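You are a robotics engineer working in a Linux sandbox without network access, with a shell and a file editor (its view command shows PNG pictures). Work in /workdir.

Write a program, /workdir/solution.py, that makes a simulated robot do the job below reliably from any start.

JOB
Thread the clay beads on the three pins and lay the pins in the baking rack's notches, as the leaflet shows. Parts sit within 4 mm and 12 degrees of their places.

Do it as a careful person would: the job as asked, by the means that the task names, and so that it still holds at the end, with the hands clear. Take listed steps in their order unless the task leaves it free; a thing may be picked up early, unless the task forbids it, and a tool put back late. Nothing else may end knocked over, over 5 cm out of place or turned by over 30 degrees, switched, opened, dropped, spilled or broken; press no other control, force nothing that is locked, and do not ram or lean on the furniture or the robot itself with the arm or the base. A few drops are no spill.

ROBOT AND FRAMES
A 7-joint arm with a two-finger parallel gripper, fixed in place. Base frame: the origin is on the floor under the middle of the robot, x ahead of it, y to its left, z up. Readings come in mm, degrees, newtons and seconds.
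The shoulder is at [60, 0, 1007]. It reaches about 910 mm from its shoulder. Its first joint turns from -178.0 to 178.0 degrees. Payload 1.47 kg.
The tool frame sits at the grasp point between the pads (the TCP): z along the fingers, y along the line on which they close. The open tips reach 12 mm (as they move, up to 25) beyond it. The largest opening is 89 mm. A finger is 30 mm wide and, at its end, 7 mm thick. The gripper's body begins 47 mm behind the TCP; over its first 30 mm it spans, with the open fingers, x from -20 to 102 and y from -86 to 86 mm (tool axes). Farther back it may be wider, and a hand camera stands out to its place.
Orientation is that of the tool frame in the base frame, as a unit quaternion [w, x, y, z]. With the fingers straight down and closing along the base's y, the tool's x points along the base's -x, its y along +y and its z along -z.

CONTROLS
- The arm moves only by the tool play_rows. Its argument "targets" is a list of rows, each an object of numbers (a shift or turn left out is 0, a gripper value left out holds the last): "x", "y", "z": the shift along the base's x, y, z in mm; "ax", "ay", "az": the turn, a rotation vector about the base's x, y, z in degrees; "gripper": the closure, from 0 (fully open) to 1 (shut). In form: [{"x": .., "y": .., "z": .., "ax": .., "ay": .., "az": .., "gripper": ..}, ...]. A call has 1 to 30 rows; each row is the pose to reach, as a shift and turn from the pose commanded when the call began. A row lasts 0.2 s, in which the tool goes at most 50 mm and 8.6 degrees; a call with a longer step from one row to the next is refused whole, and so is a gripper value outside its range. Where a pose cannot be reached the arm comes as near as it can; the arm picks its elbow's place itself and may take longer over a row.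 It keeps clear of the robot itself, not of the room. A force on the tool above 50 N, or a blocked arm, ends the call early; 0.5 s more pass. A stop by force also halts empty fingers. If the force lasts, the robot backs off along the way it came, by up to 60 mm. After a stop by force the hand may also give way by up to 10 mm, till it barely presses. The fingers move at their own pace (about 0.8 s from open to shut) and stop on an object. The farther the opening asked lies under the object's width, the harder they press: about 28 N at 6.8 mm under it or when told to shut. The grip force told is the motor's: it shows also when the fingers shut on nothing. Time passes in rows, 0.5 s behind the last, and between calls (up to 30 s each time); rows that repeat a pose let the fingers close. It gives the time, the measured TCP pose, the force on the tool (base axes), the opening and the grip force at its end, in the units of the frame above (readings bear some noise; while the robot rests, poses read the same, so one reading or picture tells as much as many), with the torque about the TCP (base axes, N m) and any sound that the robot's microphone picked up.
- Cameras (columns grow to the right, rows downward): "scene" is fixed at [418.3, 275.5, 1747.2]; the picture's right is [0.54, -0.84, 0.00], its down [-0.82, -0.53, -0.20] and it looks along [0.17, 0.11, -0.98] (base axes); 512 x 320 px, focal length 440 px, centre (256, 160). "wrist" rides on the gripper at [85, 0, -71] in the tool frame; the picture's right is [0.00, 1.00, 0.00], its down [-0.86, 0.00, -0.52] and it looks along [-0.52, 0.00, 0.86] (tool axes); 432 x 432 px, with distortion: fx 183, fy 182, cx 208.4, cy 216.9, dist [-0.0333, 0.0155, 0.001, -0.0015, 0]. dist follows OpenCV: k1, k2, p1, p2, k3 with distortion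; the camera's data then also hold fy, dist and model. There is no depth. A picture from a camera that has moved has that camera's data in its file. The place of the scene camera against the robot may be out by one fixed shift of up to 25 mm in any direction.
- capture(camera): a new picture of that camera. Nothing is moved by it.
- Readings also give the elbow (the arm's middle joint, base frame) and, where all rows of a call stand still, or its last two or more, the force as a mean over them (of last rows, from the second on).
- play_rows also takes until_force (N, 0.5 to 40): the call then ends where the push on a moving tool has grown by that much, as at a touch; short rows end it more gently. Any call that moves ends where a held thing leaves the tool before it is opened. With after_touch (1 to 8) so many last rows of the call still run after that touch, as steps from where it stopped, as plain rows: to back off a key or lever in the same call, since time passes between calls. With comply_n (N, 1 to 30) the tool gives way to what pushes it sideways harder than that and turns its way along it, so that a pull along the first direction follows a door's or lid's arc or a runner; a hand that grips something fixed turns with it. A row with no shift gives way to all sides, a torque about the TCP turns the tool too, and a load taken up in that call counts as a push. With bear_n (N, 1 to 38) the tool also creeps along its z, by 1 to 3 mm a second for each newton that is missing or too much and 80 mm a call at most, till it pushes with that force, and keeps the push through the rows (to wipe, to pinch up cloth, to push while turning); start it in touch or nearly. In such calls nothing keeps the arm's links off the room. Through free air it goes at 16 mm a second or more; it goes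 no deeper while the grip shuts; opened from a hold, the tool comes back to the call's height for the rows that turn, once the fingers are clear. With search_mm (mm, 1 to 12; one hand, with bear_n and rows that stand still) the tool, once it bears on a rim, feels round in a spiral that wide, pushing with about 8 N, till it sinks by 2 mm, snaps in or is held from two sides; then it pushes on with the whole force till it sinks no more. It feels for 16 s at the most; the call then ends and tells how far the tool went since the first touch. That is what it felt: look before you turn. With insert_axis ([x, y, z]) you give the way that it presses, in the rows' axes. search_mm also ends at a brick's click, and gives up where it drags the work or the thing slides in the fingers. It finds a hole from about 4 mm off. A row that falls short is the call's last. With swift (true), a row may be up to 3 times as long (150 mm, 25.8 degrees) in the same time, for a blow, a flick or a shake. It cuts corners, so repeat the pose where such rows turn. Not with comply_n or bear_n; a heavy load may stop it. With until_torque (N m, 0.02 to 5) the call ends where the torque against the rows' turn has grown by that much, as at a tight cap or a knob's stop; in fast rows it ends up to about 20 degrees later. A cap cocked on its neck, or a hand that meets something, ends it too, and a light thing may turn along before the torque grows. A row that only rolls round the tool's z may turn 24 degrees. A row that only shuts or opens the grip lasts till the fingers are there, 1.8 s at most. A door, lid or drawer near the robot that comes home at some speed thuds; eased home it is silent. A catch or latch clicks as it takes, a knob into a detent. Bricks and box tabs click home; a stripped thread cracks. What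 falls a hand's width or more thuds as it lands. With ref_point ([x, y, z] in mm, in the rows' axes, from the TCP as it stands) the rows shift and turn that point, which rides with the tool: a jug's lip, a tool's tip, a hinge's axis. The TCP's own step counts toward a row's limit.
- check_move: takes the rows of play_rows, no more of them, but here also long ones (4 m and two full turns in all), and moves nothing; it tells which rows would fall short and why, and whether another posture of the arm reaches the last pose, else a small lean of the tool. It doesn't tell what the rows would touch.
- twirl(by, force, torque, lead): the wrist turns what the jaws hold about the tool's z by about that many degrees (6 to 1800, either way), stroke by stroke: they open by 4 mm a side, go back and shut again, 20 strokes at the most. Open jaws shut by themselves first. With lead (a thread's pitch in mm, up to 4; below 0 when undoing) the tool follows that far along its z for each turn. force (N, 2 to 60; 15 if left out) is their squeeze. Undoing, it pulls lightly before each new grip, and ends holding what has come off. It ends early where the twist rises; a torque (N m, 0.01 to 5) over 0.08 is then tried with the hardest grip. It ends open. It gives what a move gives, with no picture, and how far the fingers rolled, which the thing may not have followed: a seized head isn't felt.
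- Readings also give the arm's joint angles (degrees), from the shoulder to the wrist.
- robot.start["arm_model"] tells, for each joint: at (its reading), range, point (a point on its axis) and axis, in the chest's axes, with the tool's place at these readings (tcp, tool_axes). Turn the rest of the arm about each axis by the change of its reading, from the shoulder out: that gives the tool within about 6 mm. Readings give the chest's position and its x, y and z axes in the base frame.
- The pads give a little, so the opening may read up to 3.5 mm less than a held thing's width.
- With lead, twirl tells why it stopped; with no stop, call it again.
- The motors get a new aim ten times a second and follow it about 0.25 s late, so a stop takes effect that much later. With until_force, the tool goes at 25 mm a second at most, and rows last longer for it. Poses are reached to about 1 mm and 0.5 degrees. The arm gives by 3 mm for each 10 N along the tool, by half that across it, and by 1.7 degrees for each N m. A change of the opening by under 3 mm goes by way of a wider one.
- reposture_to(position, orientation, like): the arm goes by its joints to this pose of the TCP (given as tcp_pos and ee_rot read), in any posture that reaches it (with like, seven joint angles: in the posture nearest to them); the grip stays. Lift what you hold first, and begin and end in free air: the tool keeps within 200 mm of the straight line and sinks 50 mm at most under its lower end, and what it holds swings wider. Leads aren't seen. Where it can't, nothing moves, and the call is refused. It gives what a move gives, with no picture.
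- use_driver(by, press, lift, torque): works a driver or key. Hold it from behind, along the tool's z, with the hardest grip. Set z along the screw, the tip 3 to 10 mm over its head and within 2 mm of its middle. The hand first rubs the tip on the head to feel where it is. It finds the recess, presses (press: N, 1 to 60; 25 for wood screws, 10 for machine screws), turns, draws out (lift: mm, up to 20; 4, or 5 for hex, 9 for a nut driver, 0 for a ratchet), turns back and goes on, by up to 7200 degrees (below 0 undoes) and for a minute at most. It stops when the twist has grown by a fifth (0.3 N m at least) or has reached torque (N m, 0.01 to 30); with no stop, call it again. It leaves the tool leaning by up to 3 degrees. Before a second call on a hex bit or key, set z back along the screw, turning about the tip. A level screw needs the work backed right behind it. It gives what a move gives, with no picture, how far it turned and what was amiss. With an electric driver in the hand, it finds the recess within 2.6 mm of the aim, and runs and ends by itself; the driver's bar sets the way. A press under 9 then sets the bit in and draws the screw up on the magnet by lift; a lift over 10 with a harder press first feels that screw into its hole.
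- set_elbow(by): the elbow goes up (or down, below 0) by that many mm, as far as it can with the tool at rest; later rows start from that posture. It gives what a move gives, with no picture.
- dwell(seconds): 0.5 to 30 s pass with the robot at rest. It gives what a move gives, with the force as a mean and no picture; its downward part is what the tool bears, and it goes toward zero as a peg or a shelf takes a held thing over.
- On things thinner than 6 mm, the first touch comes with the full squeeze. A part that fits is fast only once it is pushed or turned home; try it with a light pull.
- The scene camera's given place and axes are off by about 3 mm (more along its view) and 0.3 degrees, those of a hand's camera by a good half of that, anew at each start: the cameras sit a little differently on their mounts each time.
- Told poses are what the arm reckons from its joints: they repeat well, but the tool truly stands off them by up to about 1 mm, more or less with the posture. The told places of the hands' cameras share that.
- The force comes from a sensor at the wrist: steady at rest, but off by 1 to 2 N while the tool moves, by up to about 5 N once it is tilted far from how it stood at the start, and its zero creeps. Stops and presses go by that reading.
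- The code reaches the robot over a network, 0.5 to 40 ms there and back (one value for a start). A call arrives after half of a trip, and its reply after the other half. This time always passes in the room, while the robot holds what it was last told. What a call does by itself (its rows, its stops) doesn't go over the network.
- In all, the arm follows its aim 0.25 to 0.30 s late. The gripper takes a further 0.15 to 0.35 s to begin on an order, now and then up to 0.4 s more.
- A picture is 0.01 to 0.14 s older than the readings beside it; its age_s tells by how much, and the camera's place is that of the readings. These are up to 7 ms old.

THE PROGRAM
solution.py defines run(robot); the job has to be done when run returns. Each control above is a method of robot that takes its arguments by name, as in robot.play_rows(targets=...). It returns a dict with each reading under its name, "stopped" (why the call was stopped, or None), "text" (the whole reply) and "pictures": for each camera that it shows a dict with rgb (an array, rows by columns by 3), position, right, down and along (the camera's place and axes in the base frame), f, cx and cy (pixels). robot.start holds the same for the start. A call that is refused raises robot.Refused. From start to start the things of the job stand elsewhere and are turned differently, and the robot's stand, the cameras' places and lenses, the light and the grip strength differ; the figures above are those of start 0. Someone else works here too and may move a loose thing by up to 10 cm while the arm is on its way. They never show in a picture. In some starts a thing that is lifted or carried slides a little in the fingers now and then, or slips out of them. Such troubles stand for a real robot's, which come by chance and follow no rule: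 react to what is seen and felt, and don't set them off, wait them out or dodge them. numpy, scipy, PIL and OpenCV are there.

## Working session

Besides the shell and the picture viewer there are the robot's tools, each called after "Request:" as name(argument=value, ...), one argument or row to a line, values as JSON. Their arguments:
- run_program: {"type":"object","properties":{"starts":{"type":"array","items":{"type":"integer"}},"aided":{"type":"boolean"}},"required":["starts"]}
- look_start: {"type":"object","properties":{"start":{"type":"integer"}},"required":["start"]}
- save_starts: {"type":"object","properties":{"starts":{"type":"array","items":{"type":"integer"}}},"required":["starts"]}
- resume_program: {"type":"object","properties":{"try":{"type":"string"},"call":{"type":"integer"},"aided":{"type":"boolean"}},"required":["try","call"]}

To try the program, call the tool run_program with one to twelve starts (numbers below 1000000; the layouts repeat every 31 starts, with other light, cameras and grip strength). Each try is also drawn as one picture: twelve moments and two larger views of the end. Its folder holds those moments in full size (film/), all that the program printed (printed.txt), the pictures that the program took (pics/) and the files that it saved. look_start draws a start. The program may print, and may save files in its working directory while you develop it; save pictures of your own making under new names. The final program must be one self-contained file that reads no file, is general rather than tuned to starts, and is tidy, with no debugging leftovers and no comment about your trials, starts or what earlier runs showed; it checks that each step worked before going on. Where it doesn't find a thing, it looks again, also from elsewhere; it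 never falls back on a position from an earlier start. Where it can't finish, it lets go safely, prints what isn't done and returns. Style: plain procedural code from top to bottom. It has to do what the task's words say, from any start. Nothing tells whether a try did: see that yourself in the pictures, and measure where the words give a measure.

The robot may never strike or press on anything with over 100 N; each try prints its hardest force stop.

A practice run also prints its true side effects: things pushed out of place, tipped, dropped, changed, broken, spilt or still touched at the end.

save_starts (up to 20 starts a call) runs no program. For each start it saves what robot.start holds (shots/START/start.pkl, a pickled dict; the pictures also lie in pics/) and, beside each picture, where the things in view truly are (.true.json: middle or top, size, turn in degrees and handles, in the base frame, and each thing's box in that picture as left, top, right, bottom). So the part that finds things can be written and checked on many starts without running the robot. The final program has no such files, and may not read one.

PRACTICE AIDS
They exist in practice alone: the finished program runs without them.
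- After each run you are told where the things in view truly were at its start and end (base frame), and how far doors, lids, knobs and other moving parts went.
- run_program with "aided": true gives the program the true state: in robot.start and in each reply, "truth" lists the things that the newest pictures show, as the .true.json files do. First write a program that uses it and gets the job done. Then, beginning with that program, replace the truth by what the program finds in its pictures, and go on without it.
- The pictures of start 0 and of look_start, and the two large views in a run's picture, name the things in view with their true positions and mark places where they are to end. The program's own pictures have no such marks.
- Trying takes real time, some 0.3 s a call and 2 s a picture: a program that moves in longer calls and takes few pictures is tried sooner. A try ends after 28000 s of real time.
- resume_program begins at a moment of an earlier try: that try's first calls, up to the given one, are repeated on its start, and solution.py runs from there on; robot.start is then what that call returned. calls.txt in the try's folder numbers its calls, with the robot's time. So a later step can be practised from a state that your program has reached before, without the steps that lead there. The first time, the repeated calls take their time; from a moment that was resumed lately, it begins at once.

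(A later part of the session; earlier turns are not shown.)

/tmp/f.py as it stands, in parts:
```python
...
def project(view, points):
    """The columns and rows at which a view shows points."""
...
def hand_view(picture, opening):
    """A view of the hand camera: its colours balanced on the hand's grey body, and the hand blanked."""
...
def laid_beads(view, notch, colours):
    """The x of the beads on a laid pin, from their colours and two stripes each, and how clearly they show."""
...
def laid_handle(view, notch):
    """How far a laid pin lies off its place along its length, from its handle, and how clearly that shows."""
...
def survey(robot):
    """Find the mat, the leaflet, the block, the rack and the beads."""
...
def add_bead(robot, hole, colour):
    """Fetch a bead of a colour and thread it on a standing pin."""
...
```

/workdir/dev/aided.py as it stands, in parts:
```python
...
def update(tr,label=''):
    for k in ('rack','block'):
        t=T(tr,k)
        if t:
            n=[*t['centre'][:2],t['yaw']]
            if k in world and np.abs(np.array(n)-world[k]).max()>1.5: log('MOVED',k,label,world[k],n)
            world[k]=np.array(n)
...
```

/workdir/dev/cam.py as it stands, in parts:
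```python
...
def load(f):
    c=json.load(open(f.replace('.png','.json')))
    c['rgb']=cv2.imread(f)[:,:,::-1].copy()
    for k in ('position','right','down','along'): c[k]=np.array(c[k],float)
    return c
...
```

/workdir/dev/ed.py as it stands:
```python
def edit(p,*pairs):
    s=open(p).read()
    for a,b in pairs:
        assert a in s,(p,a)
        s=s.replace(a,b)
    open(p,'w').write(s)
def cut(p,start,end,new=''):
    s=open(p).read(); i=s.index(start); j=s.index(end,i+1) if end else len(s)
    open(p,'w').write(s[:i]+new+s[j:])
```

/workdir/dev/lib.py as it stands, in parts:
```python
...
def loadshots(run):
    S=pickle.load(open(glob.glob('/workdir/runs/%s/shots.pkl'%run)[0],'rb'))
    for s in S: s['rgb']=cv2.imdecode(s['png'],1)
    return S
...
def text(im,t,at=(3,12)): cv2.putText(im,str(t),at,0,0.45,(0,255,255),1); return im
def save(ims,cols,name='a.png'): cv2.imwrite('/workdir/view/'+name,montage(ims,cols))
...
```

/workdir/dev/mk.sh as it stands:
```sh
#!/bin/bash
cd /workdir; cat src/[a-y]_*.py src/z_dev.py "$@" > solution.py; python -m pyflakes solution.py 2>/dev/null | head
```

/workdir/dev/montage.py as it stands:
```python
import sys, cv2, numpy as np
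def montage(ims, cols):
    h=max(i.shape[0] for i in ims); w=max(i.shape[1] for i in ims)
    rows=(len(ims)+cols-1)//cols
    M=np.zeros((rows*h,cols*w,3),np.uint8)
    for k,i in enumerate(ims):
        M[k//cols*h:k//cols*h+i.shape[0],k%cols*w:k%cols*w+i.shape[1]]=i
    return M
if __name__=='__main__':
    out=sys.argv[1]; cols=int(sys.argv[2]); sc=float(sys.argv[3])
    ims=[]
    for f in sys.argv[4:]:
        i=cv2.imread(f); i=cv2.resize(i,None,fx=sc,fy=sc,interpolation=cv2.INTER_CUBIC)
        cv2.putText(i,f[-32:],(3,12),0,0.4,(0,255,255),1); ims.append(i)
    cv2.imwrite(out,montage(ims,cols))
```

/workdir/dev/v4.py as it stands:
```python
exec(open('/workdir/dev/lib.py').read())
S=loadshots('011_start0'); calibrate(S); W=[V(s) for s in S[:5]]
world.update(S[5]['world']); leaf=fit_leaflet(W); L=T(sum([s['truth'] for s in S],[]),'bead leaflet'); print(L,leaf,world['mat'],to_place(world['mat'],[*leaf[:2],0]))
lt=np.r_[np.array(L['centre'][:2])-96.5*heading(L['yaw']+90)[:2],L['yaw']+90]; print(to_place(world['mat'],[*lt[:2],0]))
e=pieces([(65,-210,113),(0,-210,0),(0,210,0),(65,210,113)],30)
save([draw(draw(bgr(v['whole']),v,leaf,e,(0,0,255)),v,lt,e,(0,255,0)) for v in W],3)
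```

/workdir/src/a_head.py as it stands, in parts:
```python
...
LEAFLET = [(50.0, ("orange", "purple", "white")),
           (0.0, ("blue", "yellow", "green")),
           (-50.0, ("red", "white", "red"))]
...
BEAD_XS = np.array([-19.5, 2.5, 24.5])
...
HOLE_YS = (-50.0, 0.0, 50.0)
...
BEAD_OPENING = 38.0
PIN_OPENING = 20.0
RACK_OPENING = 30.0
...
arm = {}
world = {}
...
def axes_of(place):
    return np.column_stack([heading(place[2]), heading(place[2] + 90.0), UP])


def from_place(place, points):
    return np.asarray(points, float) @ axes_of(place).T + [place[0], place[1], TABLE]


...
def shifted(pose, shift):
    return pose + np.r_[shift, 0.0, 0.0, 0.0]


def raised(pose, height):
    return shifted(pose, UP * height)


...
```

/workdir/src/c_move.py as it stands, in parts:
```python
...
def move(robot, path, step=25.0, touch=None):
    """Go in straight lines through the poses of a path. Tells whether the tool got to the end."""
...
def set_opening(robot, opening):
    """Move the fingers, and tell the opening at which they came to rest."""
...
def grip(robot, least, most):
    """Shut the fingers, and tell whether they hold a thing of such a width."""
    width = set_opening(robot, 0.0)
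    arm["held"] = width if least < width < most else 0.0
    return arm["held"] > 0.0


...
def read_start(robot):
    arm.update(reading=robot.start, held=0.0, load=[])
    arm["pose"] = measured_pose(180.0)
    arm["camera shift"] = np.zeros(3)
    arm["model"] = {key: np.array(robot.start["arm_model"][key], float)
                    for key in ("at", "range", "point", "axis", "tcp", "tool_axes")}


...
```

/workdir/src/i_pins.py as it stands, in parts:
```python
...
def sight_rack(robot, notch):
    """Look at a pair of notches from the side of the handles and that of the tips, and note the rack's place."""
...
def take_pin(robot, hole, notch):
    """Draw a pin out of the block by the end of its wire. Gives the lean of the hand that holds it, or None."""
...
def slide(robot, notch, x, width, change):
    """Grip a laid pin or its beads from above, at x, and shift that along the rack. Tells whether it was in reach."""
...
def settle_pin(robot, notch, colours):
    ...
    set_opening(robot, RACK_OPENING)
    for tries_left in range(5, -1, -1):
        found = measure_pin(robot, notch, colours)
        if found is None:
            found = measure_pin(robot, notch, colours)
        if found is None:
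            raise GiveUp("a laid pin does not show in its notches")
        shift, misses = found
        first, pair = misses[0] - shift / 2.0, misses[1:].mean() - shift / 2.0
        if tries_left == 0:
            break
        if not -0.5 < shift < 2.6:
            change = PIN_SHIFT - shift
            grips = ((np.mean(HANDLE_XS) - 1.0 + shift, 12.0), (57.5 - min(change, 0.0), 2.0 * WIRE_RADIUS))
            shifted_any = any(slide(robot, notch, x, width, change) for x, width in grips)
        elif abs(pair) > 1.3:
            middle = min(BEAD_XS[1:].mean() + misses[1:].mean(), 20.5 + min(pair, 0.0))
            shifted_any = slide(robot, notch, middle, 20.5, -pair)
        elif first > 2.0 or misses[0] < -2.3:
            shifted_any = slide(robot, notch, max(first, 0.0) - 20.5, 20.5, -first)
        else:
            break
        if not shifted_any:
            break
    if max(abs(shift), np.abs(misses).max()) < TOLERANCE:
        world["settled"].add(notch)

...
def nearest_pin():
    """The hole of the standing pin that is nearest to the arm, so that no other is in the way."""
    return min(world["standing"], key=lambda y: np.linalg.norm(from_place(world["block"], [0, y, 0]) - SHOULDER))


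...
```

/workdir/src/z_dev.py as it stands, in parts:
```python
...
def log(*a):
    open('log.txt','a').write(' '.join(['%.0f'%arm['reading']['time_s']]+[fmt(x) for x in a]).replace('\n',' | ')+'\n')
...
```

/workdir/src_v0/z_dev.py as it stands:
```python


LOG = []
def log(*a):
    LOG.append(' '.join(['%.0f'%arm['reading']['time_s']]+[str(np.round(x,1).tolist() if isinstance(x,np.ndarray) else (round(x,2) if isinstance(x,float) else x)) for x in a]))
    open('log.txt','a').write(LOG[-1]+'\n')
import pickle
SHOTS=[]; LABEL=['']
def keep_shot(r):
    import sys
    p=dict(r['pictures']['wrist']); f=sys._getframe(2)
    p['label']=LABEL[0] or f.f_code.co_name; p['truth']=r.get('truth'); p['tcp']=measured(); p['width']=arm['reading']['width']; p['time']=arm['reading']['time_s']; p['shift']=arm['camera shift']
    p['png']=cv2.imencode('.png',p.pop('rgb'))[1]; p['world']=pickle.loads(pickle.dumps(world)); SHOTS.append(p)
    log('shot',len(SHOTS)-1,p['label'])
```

```bash
cd /workdir; cat runs/043_start250/pics/191_wrist.json; cat > /tmp/m.py <<'E'
import sys; sys.path.insert(0,'/workdir/dev')
from lib import *
ims=[]; world['rack']=np.array([610.0,64.5,-95.5])
for n in (188,191,205,208,221,224,234,237,525,528):
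    d=json.load(open(f'/workdir/runs/043_start250/pics/{n}_wrist.json'))
    d['rgb']=cv2.imread(f'/workdir/runs/043_start250/pics/{n}_wrist.png')[:,:,::-1]
    v=hand_view(d,30.0)
    c=project(v,from_place(world['rack'],[[-10,50,34]]))[0].astype(int)
    im=cv2.copyMakeBorder(np.ascontiguousarray(d['rgb'][:,:,::-1]),110,110,110,110,0)[c[1]+10:c[1]+210,c[0]+10:c[0]+210]
    ims.append(text(cv2.resize(np.clip(im*1.3,0,255).astype(np.uint8),(300,300)),n))
    print(n,laid_beads(v,50.0,('orange','purple','white')),laid_handle(v,50.0))
save(ims,5)
E
python3 /tmp/m.py
```

```text
{"position": [655.1, 5.3, 924.6], "right": [-0.3311, -0.9435, -0.0033], "down": [-0.8856, 0.3097, 0.346], "along": [-0.3255, 0.1174, -0.9382], "f": 183.0, "cx": 208.4, "cy": 216.9, "fy": 182.0, "dist": [-0.0333, 0.0155, 0.001, -0.0015, 0], "model": "radial", "age_s": 0.126}188 (array([-22.5,  -2.1,  22.5]), np.float64(0.7689446739985093)) (np.float64(-0.5623753967941576), np.float64(0.7584199879318475))
191 (array([-23.3,  -2.7,  21.9]), np.float64(0.8380481383535529)) (np.float64(-6.370930876278146), np.float64(0.6626676172018051))
205 (array([-22.1,  -1.6,  25. ]), np.float64(0.7477059724595435)) (np.float64(-0.18940779058094154), np.float64(0.750513368844986))
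208 (array([-22.9,  -2.2,  24.4]), np.float64(0.8393948275763293)) (np.float64(-6.151180291473888), np.float64(0.688311244547367))
221 (array([-22.4,  -1.9,  25.9]), np.float64(0.7628792353048844)) (np.float64(-0.366400945950325), np.float64(0.740288109332323))
224 (array([-22.9,  -2.2,  25.5]), np.float64(0.8353366291398915)) (np.float64(-6.043735370967314), np.float64(0.7178377330303192))
234 (array([-22.4,  -1.8,  17.6]), np.float64(0.5591566462397576)) (np.float64(-0.06685901128808559), np.float64(0.5709010176360607))
237 (array([-21.1,  -0.5,  26.9]), np.float64(0.6730361544896056)) (np.float64(-5.373862259429368), np.float64(0.5955042392015457))
525 (array([-23.8,  -3.4,  24.3]), np.float64(0.7900017759725619)) (np.float64(-1.684241504351117), np.float64(0.7214984819293022))
528 (array([-23.9,  -3.3,  24.4]), np.float64(0.8450093431499549)) (np.float64(-7.092708579558247), np.float64(0.7019341841340064))
```

View /workdir/view/a.png

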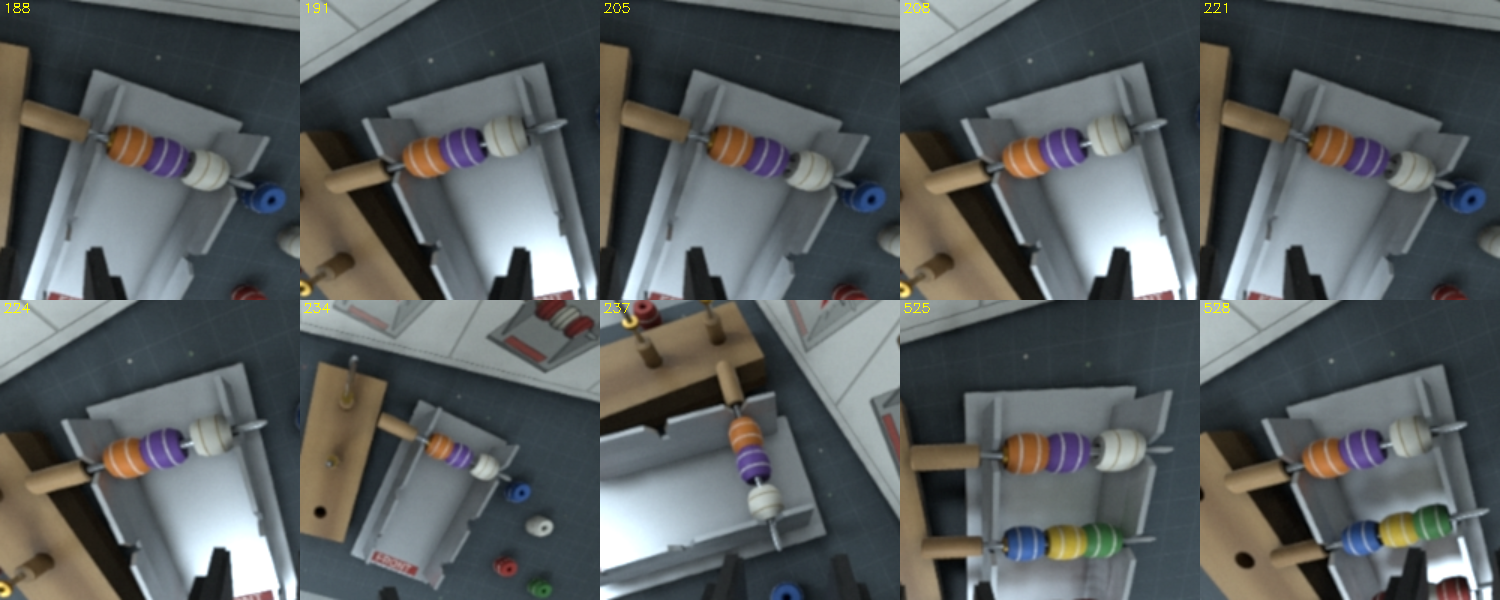

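```bash
cd /workdir; cat > /tmp/e.py <<'E'
import sys; sys.path.insert(0,'dev')
from ed import *
p='/workdir/src/i_pins.py'
edit(p,('''        first, pair = misses[0] - shift / 2.0, misses[1:].mean() - shift / 2.0
''','''        errors = misses - shift / 2.0
        # The two beads at the tip are gripped as one unless they lie apart.
        outer = [1, 2] if errors[2] < errors[1] else [1 + np.argmax(np.abs(errors[1:]))]
        first, error = errors[0], errors[outer].mean()
'''),
('''        elif abs(pair) > 1.3:
            middle = min(BEAD_XS[1:].mean() + misses[1:].mean(), 20.5 + min(pair, 0.0))
            shifted_any = slide(robot, notch, middle, 20.5, -pair)
''','''        elif abs(error) > 1.3:
            middle = min((BEAD_XS + misses)[outer].mean(), 20.5 + min(error, 0.0))
            shifted_any = slide(robot, notch, middle, 20.5, -error)
'''))
E
python3 /tmp/e.py
cat > dev/x_split.py <<'E'

real_settle=settle_pin; STAGED=set()
def settle_pin(robot,notch,colours):
    if notch not in STAGED:
        STAGED.add(notch); set_opening(robot,RACK_OPENING); sight_rack(robot,notch)
        k=(len(STAGED)+int(abs(world['rack'][2]))//10)%3
        log('STAGE',k)
        if k==0: slide(robot,notch,16.0,20.5,4.5)
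        if k==1: slide(robot,notch,14.0,20.5,7.5)
        if k==2: slide(robot,notch,8.0,20.5,5.0); slide(robot,notch,18.0,20.5,3.0)
    real_settle(robot,notch,colours)
E
dev/mk.sh dev/x_split.py
```

```text
(no output)
```

Request:
run_program(
  starts=[250,5,9],
  aided=true,
)

```text
start 250: the program ran to its end; ended at 630 s after 496 calls; force stops 0; side effects: none; picture: runs/045_start250/film.png
truly, at the start (base frame, mm): steel baking rack middle [610.0, 63.0, 763.0], turned -95.0 degrees; baking pin middle [572.0, 165.0, 818.0], turned -90.0 degrees; red clay bead middle [569.0, -53.0, 750.0], turned -141.0 degrees; white clay bead middle [622.0, -66.0, 750.0], turned 169.0 degrees; red clay bead middle [627.0, 236.0, 750.0], turned 107.0 degrees; baking pin middle [622.0, 165.0, 818.0], turned -90.0 degrees; blue clay bead middle [648.0, -24.0, 750.0], turned 136.0 degrees; yellow clay bead middle [421.0, -203.0, 750.0], turned -93.0 degrees; green clay bead middle [555.0, -106.0, 750.0], turned -129.0 degrees; baking pin middle [672.0, 165.0, 818.0], turned -90.0 degrees; orange clay bead middle [471.0, 109.0, 750.0], turned 16.0 degrees; purple clay bead middle [463.0, 8.0, 750.0], turned 173.0 degrees; white clay bead middle [694.0, -210.0, 750.0], turned 2.0 degrees; drilled pin block middle [622.0, 165.0, 754.0], turned -90.0 degrees; medium red clay log middle [625.0, 358.0, 760.0], turned 40.0 degrees; dark green clay log middle [541.0, 409.0, 760.0], turned -110.0 degrees
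truly, at the end (base frame, mm): steel baking rack middle [610.0, 65.0, 763.0], turned -96.0 degrees; baking pin middle [661.0, 71.0, 774.0], turned 174.0 degrees; red clay bead middle [558.0, 46.0, 773.0], turned 174.0 degrees; white clay bead middle [560.0, 66.0, 773.0], turned -6.0 degrees; red clay bead middle [562.0, 90.0, 773.0], turned -6.0 degrees; baking pin middle [611.0, 76.0, 774.0], turned 174.0 degrees; blue clay bead middle [612.0, 85.0, 773.0], turned -6.0 degrees; yellow clay bead middle [610.0, 60.0, 773.0], turned 174.0 degrees; green clay bead middle [608.0, 40.0, 773.0], turned 174.0 degrees; baking pin middle [562.0, 81.0, 774.0], turned 174.0 degrees; orange clay bead middle [662.0, 80.0, 773.0], turned -6.0 degrees; purple clay bead middle [659.0, 56.0, 773.0], turned -6.0 degrees; white clay bead middle [657.0, 35.0, 773.0], turned 174.0 degrees; drilled pin block middle [622.0, 168.0, 754.0], turned -89.0 degrees; bead leaflet middle [835.0, 36.0, 873.0], turned -85.0 degrees
Done: the pin with orange, purple, white in its notches
Done: the pin with blue, yellow, green in its notches
Done: the pin with red, white, red in its notches

start 5: the program ran to its end; ended at 682 s after 514 calls; force stops 0; side effects: none; picture: runs/045_start5/film.png
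truly, at the start (base frame, mm): steel baking rack middle [606.0, -107.0, 763.0], turned 72.0 degrees; baking pin middle [605.0, 48.0, 818.0], turned -103.0 degrees; red clay bead middle [770.0, -226.0, 750.0], turned -129.0 degrees; white clay bead middle [642.0, -365.0, 750.0], turned 3.0 degrees; red clay bead middle [783.0, -112.0, 750.0], turned -130.0 degrees; baking pin middle [653.0, 37.0, 818.0], turned -103.0 degrees; blue clay bead middle [618.0, -325.0, 750.0], turned -136.0 degrees; yellow clay bead middle [437.0, -168.0, 750.0], turned -92.0 degrees; green clay bead middle [739.0, -159.0, 750.0], turned 164.0 degrees; baking pin middle [702.0, 25.0, 818.0], turned -103.0 degrees; orange clay bead middle [686.0, -225.0, 750.0], turned 58.0 degrees; purple clay bead middle [561.0, -212.0, 750.0], turned 47.0 degrees; white clay bead middle [679.0, -314.0, 750.0], turned 0.0 degrees; drilled pin block middle [653.0, 37.0, 754.0], turned -103.0 degrees
truly, at the end (base frame, mm): steel baking rack middle [606.0, -108.0, 763.0], turned 72.0 degrees; baking pin middle [555.0, -103.0, 774.0], turned -18.0 degrees; red clay bead middle [762.0, 11.0, 762.0], turned -74.0 degrees; white clay bead middle [566.0, -69.0, 773.0], turned -19.0 degrees; red clay bead middle [808.0, -2.0, 750.0], turned -97.0 degrees; baking pin middle [603.0, -120.0, 774.0], turned -19.0 degrees; blue clay bead middle [600.0, -128.0, 773.0], turned -19.0 degrees; yellow clay bead middle [608.0, -106.0, 773.0], turned -19.0 degrees; green clay bead middle [614.0, -87.0, 773.0], turned 161.0 degrees; baking pin middle [757.0, 12.0, 765.0], turned -103.0 degrees; orange clay bead middle [552.0, -112.0, 773.0], turned 162.0 degrees; purple clay bead middle [560.0, -88.0, 773.0], turned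 161.0 degrees; white clay bead middle [789.0, 3.0, 755.0], turned 93.0 degrees; drilled pin block middle [653.0, 35.0, 754.0], turned -102.0 degrees
The pin slipped out of the fingers.
The pin slipped out of the fingers.
Stopped: the fingers get no hold of the pin
Done: the pin with orange, purple, white in its notches
Done: the pin with blue, yellow, green in its notches
Not done: the pin with red, white, red in its notches

start 9: the program ran to its end; ended at 626 s after 460 calls; force stops 0; side effects: none; picture: runs/045_start9/film.png
truly, at the start (base frame, mm): steel baking rack middle [701.0, -57.0, 763.0], turned -82.0 degrees; baking pin middle [661.0, 61.0, 818.0], turned -88.0 degrees; red clay bead middle [660.0, -220.0, 750.0], turned -27.0 degrees; white clay bead middle [568.0, 115.0, 750.0], turned 48.0 degrees; red clay bead middle [683.0, -173.0, 750.0], turned -137.0 degrees; baking pin middle [711.0, 63.0, 818.0], turned -88.0 degrees; blue clay bead middle [576.0, -7.0, 750.0], turned 19.0 degrees; yellow clay bead middle [485.0, -66.0, 750.0], turned -30.0 degrees; green clay bead middle [674.0, -305.0, 750.0], turned -84.0 degrees; baking pin middle [761.0, 64.0, 818.0], turned -88.0 degrees; orange clay bead middle [783.0, -240.0, 750.0], turned 20.0 degrees; purple clay bead middle [459.0, -198.0, 750.0], turned 173.0 degrees; white clay bead middle [614.0, -310.0, 750.0], turned 94.0 degrees; dark green clay log middle [591.0, 359.0, 760.0], turned -110.0 degrees; small red clay log middle [562.0, 458.0, 760.0], turned -35.0 degrees; medium red clay log middle [675.0, 308.0, 760.0], turned 40.0 degrees
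truly, at the end (base frame, mm): steel baking rack middle [701.0, -57.0, 763.0], turned -82.0 degrees; baking pin middle [748.0, -39.0, 774.0], turned -172.0 degrees; red clay bead middle [648.0, -44.0, 773.0], turned -171.0 degrees; white clay bead middle [753.0, -74.0, 773.0], turned 8.0 degrees; red clay bead middle [655.0, -89.0, 773.0], turned -172.0 degrees; baking pin middle [699.0, -47.0, 774.0], turned -172.0 degrees; blue clay bead middle [697.0, -38.0, 773.0], turned -172.0 degrees; yellow clay bead middle [701.0, -62.0, 773.0], turned -172.0 degrees; green clay bead middle [704.0, -82.0, 773.0], turned -172.0 degrees; baking pin middle [650.0, -53.0, 774.0], turned -171.0 degrees; orange clay bead middle [747.0, -30.0, 773.0], turned 8.0 degrees; purple clay bead middle [750.0, -53.0, 773.0], turned -172.0 degrees; white clay bead middle [652.0, -69.0, 773.0], turned 8.0 degrees; drilled pin block middle [711.0, 63.0, 754.0], turned -88.0 degrees; bead leaflet middle [915.0, -4.0, 873.0], turned -90.0 degrees
Done: the pin with orange, purple, white in its notches
Done: the pin with blue, yellow, green in its notches
Done: the pin with red, white, red in its notches
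```

```bash
cd /workdir; cp keep/v4.py solution.py; for d in runs/045*; do echo $d; grep -E " laid |SLIDE|JUDGE|STAGE|CRASH" $d/log.txt | sed -E 's/laid ([-0-9.]+) ([-0-9.]+) .* true/laid \1 \2 true/' | cut -d' ' -f2- | cut -c1-100; done
```

```text
runs/045_start250
STAGE 0
SLIDE 16.00 20.50 4.50
laid 50.00 0.59 true [0.6] [-21.5, -1.4, 22.7]
SLIDE -1.11 20.50 3.90
laid 50.00 1.16 true [1.6] [-20.5, 3.6, 24.7]
STAGE 1
SLIDE 14.00 20.50 7.50
laid 0.00 3.31 true [3.0] [-19.1, 6.0, 26.2]
SLIDE -61.19 12.00 -2.31
laid 0.00 1.05 true [1.0] [-21.1, 4.0, 24.1]
STAGE 2
SLIDE 8.00 20.50 5.00
SLIDE 18.00 20.50 3.00
laid -50.00 1.95 true [2.2] [-19.8, 6.2, 26.3]
SLIDE 16.59 20.50 -2.11
laid -50.00 1.85 true [2.1] [-19.8, 4.2, 24.3]
laid 50.00 1.25 true [1.7] [-20.4, 3.8, 24.9]
laid 0.00 1.42 true [2.0] [-20.1, 5.0, 25.1]
JUDGE OK 2.53
runs/045_start5
STAGE 2
SLIDE 8.00 20.50 5.00
SLIDE 18.00 20.50 3.00
laid 50.00 1.52 true [2.0] [-19.5, 7.0, 27.3]
SLIDE 16.94 20.50 -2.68
laid 50.00 0.80 true [2.0] [-20.5, 4.8, 24.7]
STAGE 0
SLIDE 16.00 20.50 4.50
laid 0.00 0.50 true [0.7] [-20.9, 2.5, 22.4]
JUDGE BAD 191.40
runs/045_start9
STAGE 0
SLIDE 16.00 20.50 4.50
laid 50.00 -0.52 true [-0.3] [-22.3, 0.9, 21.1]
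SLIDE -65.02 12.00 1.52
laid 50.00 1.68 true [1.7] [-20.3, 3.8, 24.1]
STAGE 1
SLIDE 14.00 20.50 7.50
laid 0.00 1.57 true [2.8] [-19.4, 5.9, 26.2]
SLIDE 15.65 20.50 -1.37
laid 0.00 1.44 true [2.8] [-19.4, 5.0, 25.2]
STAGE 2
SLIDE 8.00 20.50 5.00
SLIDE 18.00 20.50 3.00
laid -50.00 1.30 true [1.9] [-20.2, 7.0, 27.3]
SLIDE 16.58 20.50 -2.43
laid -50.00 0.68 true [1.9] [-20.2, 5.1, 25.3]
laid 50.00 1.82 true [1.7] [-20.3, 2.9, 24.1]
laid 0.00 1.44 true [2.8] [-19.4, 5.0, 25.2]
JUDGE OK 2.88
```

```bash
cd /workdir; n=$(grep -n "SLIPPED" runs/045_start5/log.txt | head -1 | cut -d: -f1); tail -n +$((n-12)) runs/045_start5/log.txt | grep -vE " leg | still |reached" | cut -c1-200 | awk '!/ at /||/75.0/' | head -48
cat > /tmp/t.py <<'E'
import sys; sys.path.insert(0,'/workdir/dev')
from lib import *
for s in loadshots('045_start5'):
    if s['time']>520 and 'pin' in s['label'].split('<')[0]:
        print(round(s['time']),s['label'],[(t['centre'],t['tilt']) for t in s['truth'] if 'baking pin' in t['name'] and t['centre'][1]>-30],[(t['centre'],t['yaw']) for t in s['truth'] if 'block' in t['name']])
E
python3 /tmp/t.py | head -14
```

```text
524 wire [-1.7, 0.9, 0.0] 0.39 err [1.4, -1.2, 0.0] tilt 0
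526 grip 20.00 20.40 0.10 [0.0, -0.4, -1.3]
529 at [640.9, 21.5, 980.0, 2.1, 75.0, 0.0] [-0.2, -0.2, -0.2, 0.1, -0.2, -0.1] [3.0, 18.0, -1.0, 144.0, -0.0, -56.0, 0.0] [-0.1, -1.2, -2.1] 20.40 
530 at [640.9, 21.5, 916.9, 2.1, 75.0, 0.0] [0.3, 0.2, 0.1, -0.1, 0.0, -0.1] [3.0, 30.0, -1.0, 141.0, 0.0, -66.0, 0.0] [0.0, -0.4, -1.9] 20.40 
533 at [690.9, 23.3, 891.9, 2.1, 75.0, 0.0] [-0.2, -0.0, -0.5, 0.0, 0.0, -0.0] [3.0, 39.0, -1.0, 129.0, 0.0, -63.0, 0.0] [0.1, -0.5, -2.1] 20.40 
535 grip 0.00 3.60 25.40 [0.2, -0.5, -1.6]
537 SHORT [690.9, 23.3, 966.9, 2.1, 75.0, 0.0] [0.4, -0.0, -13.0, -0.1, 0.2, -0.1] [3.0, 28.0, -1.0, 132.0, 0.0, -55.0, 0.0] [0.1, -0.5, -0.4] 0.00 stopped in row 7: the held thing left the tool; the 
537 SLIPPED pin time_s: 536.7 | tcp_pos: [691.3, 23.3, 953.9] | ee_rot: [-0.01, 0.792, 0.014, 0.61] | contact_force: [0.1, -0.5, -0.4] | wrist_torque: [0.07, -0.14, 0.05] | width: 0.0 | gripper_force:
538 grip 38.00 38.00 0.00 [0.4, -0.5, -2.0]
544 shot 64 sight_rack<move_pin
546 shot 65 sight_rack<move_pin
546 rack [607.1, -109.0, 71.3] err [1.1, -1.0, -0.7]
550 shot 66 sight_pin<take_pin
552 shot 67 sight_pin<take_pin
552 wire [-1.0, 1.0, 0.0] 0.42 err [0.5, -0.9, 0.0] tilt 0
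554 grip 20.00 20.00 0.10 [-0.1, -0.5, -1.6]
558 at [641.0, 21.7, 980.0, 2.1, 75.0, 0.0] [0.2, -0.2, -0.7, 0.1, -0.2, 0.1] [2.0, 18.0, -0.0, 143.0, -0.0, -56.0, 0.0] [0.2, -0.5, -1.5] 20.00 
559 at [641.0, 21.7, 916.9, 2.1, 75.0, 0.0] [0.4, 0.2, 0.2, -0.0, -0.1, 0.1] [2.0, 30.0, -0.0, 141.0, -0.0, -66.0, 0.0] [0.3, -0.7, -1.6] 20.00 
562 at [691.0, 23.6, 891.9, 2.1, 75.0, 0.0] [0.0, 0.5, 0.0, 0.1, -0.1, 0.1] [2.0, 39.0, -0.0, 129.0, -0.0, -63.0, 0.0] [0.0, -0.9, -1.9] 20.00 
563 grip 0.00 3.60 25.40 [0.0, -0.6, -1.8]
565 SHORT [691.0, 23.6, 966.9, 2.1, 75.0, 0.0] [-0.4, -0.5, -0.3, -0.0, -0.1, 0.1] [2.0, 26.0, -0.0, 133.0, -0.0, -53.0, 0.0] [-0.1, -0.5, -1.6] 0.00 stopped in row 7: the held thing left the tool; th
565 SLIPPED pin time_s: 565.1 | tcp_pos: [690.6, 23.1, 966.6] | ee_rot: [-0.012, 0.794, 0.014, 0.608] | contact_force: [-0.1, -0.5, -1.6] | wrist_torque: [0.08, -0.23, 0.06] | width: 0.0 | gripper_for
567 grip 38.00 38.00 0.10 [0.2, -0.5, -1.8]
571 shot 68 sight_rack<move_pin
574 shot 69 sight_rack<move_pin
574 rack [607.0, -109.0, 71.3] err [1.0, -1.0, -0.8]
579 shot 70 sight_pin<take_pin
581 shot 71 sight_pin<take_pin
581 wire [-5.6, -6.0, 0.0] 0.00 err [-52.8, 11.3, 53.0] tilt 105
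583 grip 20.00 20.00 0.10 [0.2, -0.4, -1.3]
586 at [641.7, 21.0, 980.0, 2.1, 75.0, 0.0] [-0.0, 0.2, -0.3, -0.1, -0.3, -0.1] [2.0, 18.0, 0.0, 143.0, 0.0, -56.0, -0.0] [0.1, -0.4, -0.9] 20.00 
587 at [641.7, 21.0, 916.9, 2.1, 75.0, 0.0] [-0.2, -0.5, 0.3, 0.1, 0.0, 0.0] [2.0, 30.0, 0.0, 141.0, -0.0, -66.0, 0.0] [-0.1, -0.9, -1.5] 20.00 
590 at [691.7, 22.8, 891.9, 2.1, 75.0, 0.0] [0.6, -0.0, 0.0, 0.1, 0.0, 0.0] [2.0, 39.0, 0.0, 128.0, -0.0, -63.0, 0.0] [0.0, -0.8, -1.7] 20.00 
591 grip 0.00 0.00 22.70 [0.2, -0.3, -1.8]
591 MISSED pin
592 grip 20.00 20.00 0.10 [0.1, -0.3, -1.9]
594 at [641.7, 21.0, 916.9, 2.1, 75.0, 0.0] [-0.4, 0.2, -0.1, 0.1, 0.0, 0.0] [2.0, 30.0, 0.0, 141.0, -0.0, -66.0, 0.0] [0.3, -0.6, -1.8] 20.00 
595 grip 38.00 38.00 0.10 [0.2, -0.6, -1.8]
596 at [641.6, 21.1, 980.0, 2.1, 75.0, 0.0] [-0.1, -0.1, 0.0, 0.0, 0.0, -0.1] [2.0, 18.0, 0.0, 143.0, -0.0, -56.0, 0.0] [0.2, -0.9, -1.5] 38.00 
600 shot 72 sight_rack<move_pin
602 shot 73 sight_rack<move_pin
602 rack [607.0, -109.0, 71.3] err [1.0, -1.0, -0.8]
606 shot 74 sight_pin<take_pin
609 shot 75 sight_pin<take_pin
609 wire [-6.0, -6.6, 0.0] 0.05 err [-52.5, 11.4, 53.0] tilt 105
610 grip 20.00 20.00 0.00 [0.4, -0.3, -1.4]
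614 at [642.0, 21.1, 980.0, 2.1, 75.0, 0.0] [-0.1, -0.2, -0.1, 0.1, 0.1, 0.2] [2.0, 18.0, -0.0, 143.0, -0.0, -56.0, 0.0] [0.1, -1.1, -1.7] 20.00 
615 at [642.0, 21.1, 916.9, 2.1, 75.0, 0.0] [-0.2, -0.2, 0.1, -0.1, 0.0, 0.2] [2.0, 30.0, -0.0, 140.0, -0.0, -66.0, 0.0] [0.3, -0.7, -1.8] 20.00 
522 sight_pin<take_pin [([702.0, 25.0, 818.0], 0)] [([653.0, 35.0, 754.0], -102.0)]
524 sight_pin<take_pin [([702.0, 25.0, 818.0], 0)] [([653.0, 35.0, 754.0], -102.0)]
550 sight_pin<take_pin [([703.0, 25.0, 818.0], 0)] [([653.0, 35.0, 754.0], -102.0)]
552 sight_pin<take_pin [([703.0, 25.0, 818.0], 0)] [([653.0, 35.0, 754.0], -102.0)]
579 sight_pin<take_pin [([757.0, 12.0, 765.0], 105)] [([653.0, 35.0, 754.0], -102.0)]
581 sight_pin<take_pin [([757.0, 12.0, 765.0], 105)] [([653.0, 35.0, 754.0], -102.0)]
606 sight_pin<take_pin [([757.0, 12.0, 765.0], 105)] [([653.0, 35.0, 754.0], -102.0)]
609 sight_pin<take_pin [([757.0, 12.0, 765.0], 105)] [([653.0, 35.0, 754.0], -102.0)]
634 sight_pin<take_pin [([757.0, 12.0, 765.0], 105)] [([653.0, 35.0, 754.0], -102.0)]
636 sight_pin<take_pin [([757.0, 12.0, 765.0], 105)] [([653.0, 35.0, 754.0], -102.0)]
662 sight_pin<take_pin [([757.0, 12.0, 765.0], 105)] [([653.0, 35.0, 754.0], -102.0)]
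664 sight_pin<take_pin [([757.0, 12.0, 765.0], 105)] [([653.0, 35.0, 754.0], -102.0)]
```

View /workdir/runs/045_start5/film.png

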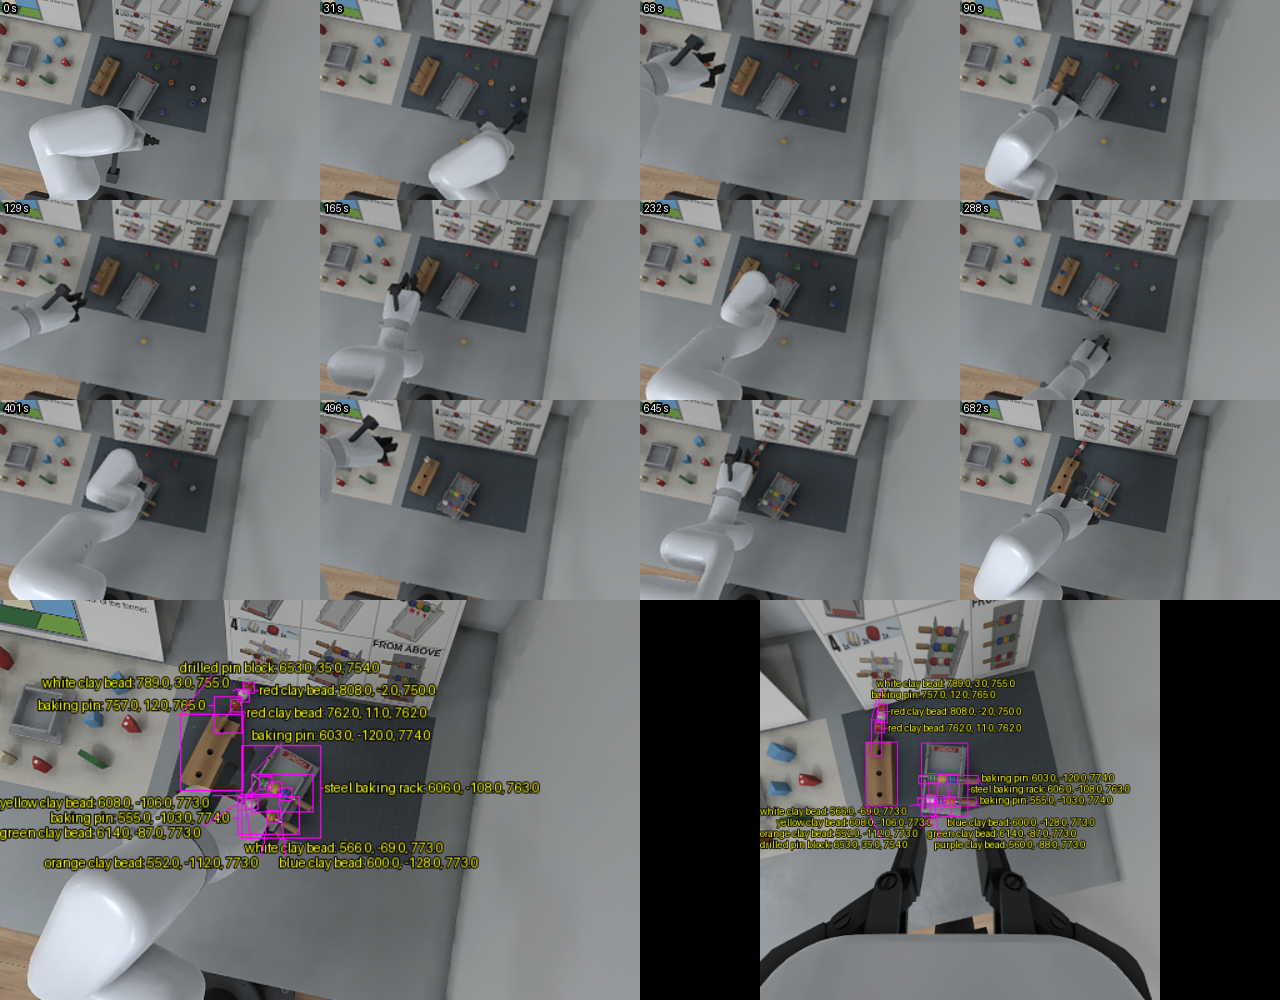

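```bash
cd /workdir; cat > /tmp/s.py <<'E'
import glob,re,numpy as np
nb=0; npin=0
for f in sorted(glob.glob('runs/0[1234]*/log.txt')):
    r=f.split('/')[1]
    if int(r[:3])<18 or int(r[:3]) in (30,32,33,34): continue
    L=open(f).read().split('\n'); out=[]
    for i,l in enumerate(L):
        m=re.search(r' held \[([^\]]*)\] ([\d.]+)',l)
        if m:
            nb+=1; v=np.array(eval(m.group(1)))
            if np.linalg.norm(v)>3.5: out.append('b%s@%s'%(v.tolist(),l.split()[0]))
        m=re.search(r' over err \[([^\]]*)\] tilt (\d+)',l)
        if m:
            npin+=1; v=np.array(eval(m.group(1))); t=int(m.group(2))
            if abs(v[2]-55*np.sin(np.radians(90-t)))>3 or np.hypot(*v[:2])>3 or abs(t-90)>4: out.append('P%s t%d@%s'%(v.tolist(),t,l.split()[0]))
        if 'SLIPPED' in l:
            g=next((x for x in L[i::-1] if ' grip 0.00' in x),''); m=re.search(r'SHORT \[([^\]]*)\] \[([^\]]*)\]',L[i-1])
            out.append('SLIP@%s dz%s F%s'%(l.split()[0],eval(m.group(2))[2] if m else '?',g.split()[4] if g else ''))
    if out: print(r,' '.join(out)[:230])
print(nb,npin)
E
python3 /tmp/s.py
```

```text
018_start9 P[-0.2, -0.3, 5.0] t85@333
019_start15 P[-0.5, 0.1, 5.0] t89@164 P[-0.8, -0.2, 4.0] t90@376 P[-1.4, -0.9, 4.0] t90@585
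019_start16 P[0.4, 0.5, 5.0] t89@164 P[-0.3, 0.4, 4.0] t90@323 P[-0.1, 0.3, 5.0] t90@486
019_start2 P[-0.4, -1.1, -3.0] t67@159 P[0.6, 0.7, 6.0] t90@347 P[-0.1, 0.5, 5.0] t89@522
019_start20 P[0.0, 1.0, 4.0] t90@159 P[0.3, 1.6, 4.0] t90@331 P[0.5, 1.1, 5.0] t89@494
019_start22 SLIP@146 dz? F24.90 P[7.3, -4.4, -23.0] t61@183 P[11.1, 1.6, -38.0] t77@206 P[11.1, 2.5, -38.0] t77@228 P[11.2, 2.5, -38.0] t77@250 P[12.1, 2.5, -38.0] t77@272
019_start24 P[-1.0, -0.2, 4.0] t90@165 P[-0.7, 0.1, 5.0] t90@365 P[0.2, 0.5, 5.0] t90@536
019_start26 P[-1.2, -0.8, 4.0] t90@336 P[-0.4, -1.6, 4.0] t89@521
019_start4 P[-0.0, -2.0, -1.0] t80@160 P[-1.0, -1.6, 0.0] t79@334 P[0.2, -1.4, 0.0] t80@490
020_start14 SLIP@340 dz-0.3 F25.30
020_start19 SLIP@164 dz-0.8 F25.20
020_start5 b[-2.6, 0.1, -2.6]@305
021_start22 P[0.3, 3.4, -12.0] t60@153 P[0.2, 11.0, -32.0] t80@172 P[0.4, 11.0, -33.0] t81@191 P[0.4, 11.1, -34.0] t81@209 P[0.2, 11.0, -30.0] t78@231
021_start33 P[-0.1, 1.4, -5.0] t80@162 P[0.9, 0.5, -9.0] t70@184 P[1.0, 0.5, -10.0] t85@206 P[-0.2, -1.5, -14.0] t75@230 P[-0.0, -1.7, -15.0] t75@251 P[-0.4, 3.0, 2.0] t89@468
021_start35 P[0.1, -0.1, -6.0] t79@160 P[0.9, -0.9, -6.0] t80@328 P[0.2, -0.3, -4.0] t80@505
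028_start22 P[3.2, 3.5, -12.0] t61@158 P[-0.8, 4.3, -12.0] t59@331 P[-0.6, 3.2, -13.0] t60@499
028_start53 P[3.3, 3.6, -13.0] t61@154 P[-1.0, 4.4, -13.0] t60@327 P[0.3, 3.2, -12.0] t60@499
031_start0 SLIP@48 dz? F27.80 SLIP@143 dz? F27.70
031_start12 SLIP@47 dz? F27.40 SLIP@140 dz? F27.60
031_start17 SLIP@41 dz? F27.80
031_start20 SLIP@42 dz? F28.00
031_start4 SLIP@43 dz? F23.20
031_start8 SLIP@47 dz? F27.70
036_start39 SLIP@158 dz? F24.80 SLIP@191 dz-12.5 F25.30
036_start42 SLIP@334 dz-19.3 F25.30
040_start224 P[1.5, -0.7, 7.0] t83@175 P[0.7, -1.2, 7.0] t83@214 P[1.0, -0.2, 5.0] t84@584 P[1.2, -0.1, 6.0] t84@601 P[1.0, -1.1, 9.0] t81@620 P[1.2, -0.0, 8.0] t82@637 P[2.1, -0.0, 9.0] t81@655
041_start22 P[3.5, 4.6, -13.0] t61@159 P[0.6, 5.5, -12.0] t59@330 P[-0.4, 5.1, -12.0] t59@500
041_start4 P[-0.1, -2.4, -6.0] t80@167 P[0.8, -2.2, -6.0] t80@363 P[-0.9, -1.5, -6.0] t80@549
044_start250 P[0.6, -1.3, -8.0] t67@171
045_start250 P[0.5, -1.3, -10.0] t70@171
045_start5 SLIP@537 dz-13.0 F25.40 SLIP@565 dz-0.3 F25.40
596 213
```

```bash
cd /workdir; awk '$2>532 && $2<539 || $2>561 && $2<568' runs/045_start5/calls.txt; cat > solution.py <<'E'
import numpy as np
def show(tag, r):
    t=[(x['name'][:12],x['centre'],x['tilt']) for x in (r.get('truth') or []) if ('baking pin' in x['name'] and x['centre'][1]>-30) or 'block' in x['name']]
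    print(tag, r['time_s'], r['tcp_pos'], r['contact_force'], r['wrist_torque'], r['width'], str(r['stopped'] or '')[:40], t if tag=='c' else '')
def run(robot):
    show('s', robot.start)
    r=robot.play_rows(targets=[{'z':75.0*(k+1)/7} for k in range(7)])
    show('l', r); print(r['text'][-200:])
    show('c', robot.capture(camera='scene'))
E
```

```text
388 533.4 s play_rows
389 534.8 s play_rows
390 536.7 s play_rows
391 538.1 s play_rows
410 561.6 s play_rows
411 562.8 s play_rows
412 565.1 s play_rows
413 566.7 s play_rows
```

Request:
resume_program(
  try="045_start5",
  call=389,
  aided=true,
)

```text
start 5: the program crashed; ended at 510 s after 2 calls; force stops 0; side effects: bead pin is still touched; picture: runs/046_start5/film.png
truly, at the start (base frame, mm): steel baking rack middle [606.0, -107.0, 763.0], turned 72.0 degrees; baking pin middle [605.0, 48.0, 818.0], turned -103.0 degrees; red clay bead middle [770.0, -226.0, 750.0], turned -129.0 degrees; white clay bead middle [642.0, -365.0, 750.0], turned 3.0 degrees; red clay bead middle [783.0, -112.0, 750.0], turned -130.0 degrees; baking pin middle [653.0, 37.0, 818.0], turned -103.0 degrees; blue clay bead middle [618.0, -325.0, 750.0], turned -136.0 degrees; yellow clay bead middle [437.0, -168.0, 750.0], turned -92.0 degrees; green clay bead middle [739.0, -159.0, 750.0], turned 164.0 degrees; baking pin middle [702.0, 25.0, 818.0], turned -103.0 degrees; orange clay bead middle [686.0, -225.0, 750.0], turned 58.0 degrees; purple clay bead middle [561.0, -212.0, 750.0], turned 47.0 degrees; white clay bead middle [679.0, -314.0, 750.0], turned 0.0 degrees; drilled pin block middle [653.0, 37.0, 754.0], turned -103.0 degrees
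truly, at the end (base frame, mm): steel baking rack middle [607.0, -108.0, 763.0], turned 72.0 degrees; baking pin middle [556.0, -102.0, 774.0], turned -19.0 degrees; red clay bead middle [803.0, 29.0, 750.0], turned -108.0 degrees; white clay bead middle [560.0, -88.0, 773.0], turned -19.0 degrees; red clay bead middle [788.0, -74.0, 750.0], turned 164.0 degrees; baking pin middle [608.0, -126.0, 785.0], turned -39.0 degrees; blue clay bead middle [778.0, 70.0, 750.0], turned -73.0 degrees; yellow clay bead middle [676.0, 11.0, 778.0], turned -121.0 degrees; green clay bead middle [698.0, -218.0, 750.0], turned 165.0 degrees; baking pin middle [699.0, 24.0, 894.0], turned -106.0 degrees; orange clay bead middle [553.0, -111.0, 773.0], turned -19.0 degrees; purple clay bead middle [561.0, -212.0, 750.0], turned 47.0 degrees; white clay bead middle [731.0, -28.0, 750.0], turned 60.0 degrees; drilled pin block middle [650.0, 36.0, 754.0], turned -101.0 degrees; medium red clay log middle [675.0, 208.0, 760.0], turned 40.0 degrees; large blue clay log middle [758.0, 258.0, 760.0], turned -55.0 degrees
s 507.7 [690.7, 23.8, 891.6] [0.0, 0.1, -2.0] [0.15, -0.31, 0.05] 3.6  
l 509.7 [690.8, 23.2, 967.1] [-0.2, -0.5, -2.0] [0.07, -0.29, 0.05] 3.6  
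, -53.0, 0.0]
elbow: [234.1, 7.1, 1248.1]
joints allow a turn about the tool's z of: [300.0, -300.0]
chest position: [0.0, -0.1, 1007.0]
chest axes: [[1.0, 0.0, 0.0], [0.0, 1.0, 0.0], [0.0, 0.0, 1.0]]
Traceback (most recent call last):
  File "solution.py", line 9, in run
    show('c', robot.capture(camera='scene'))
    ~~~~^^^^^^^^^^^^^^^^^^^^^^^^^^^^^^^^^^^^
  File "solution.py", line 4, in show
    print(tag, r['time_s'], r['tcp_pos'], r['contact_force'], r['wrist_torque'], r['width'], str(r['stopped'] or '')[:40], t if tag=='c' else '')
               ~^^^^^^^^^^
KeyError: 'time_s'
```

```bash
cd /workdir; cat > dev/x_lift.py <<'E'

def real_run(robot):
    read_start(robot); world.clear()
    world.update(beads=[], standing={hole: [] for hole in HOLE_YS}, laid=[], settled=set())
    survey(robot); notch,colours=LEAFLET[0]; hole=nearest_pin()
    for c in colours: add_bead(robot,hole,c)
    rng=np.random.default_rng(int(abs(world['rack'][0])*10))
    pose=None
    for k in range(40):
        try:
            if pose is None:
                off=np.zeros(3); step=12.0
                if take_pin(robot,hole,notch) is None: log('LIFT gone'); break
                pose=raised(arm['pose'],-75.0); at=pose
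            else:
                off=rng.uniform(-2.5,2.5,3); step=(12.0,4.0)[k%2]
                at=shifted(pose,axes_of([0,0,pose[3]])@off)
                move(robot,[at],step=3.0)
                if not grip(robot,2.0,6.0): log('LIFT gone'); break
                move(robot,[raised(at,75.0)],step=step)
            log('LIFT ok',k,step,off)
            move(robot,[raised(at,25.0)],step=15.0)
            if not move(robot,[raised(at,1.0)],step=4.0,touch=5.0): log('LIFT backstop',arm['pose'][2]-at[2])
            set_opening(robot,PIN_OPENING)
        except Slipped:
            log('LIFT SLIP',k,step,off,arm['pose'][2]); pose=None; set_opening(robot,BEAD_OPENING)
def judge(robot): pass
E
dev/mk.sh dev/x_lift.py
```

```text
(no output)
```

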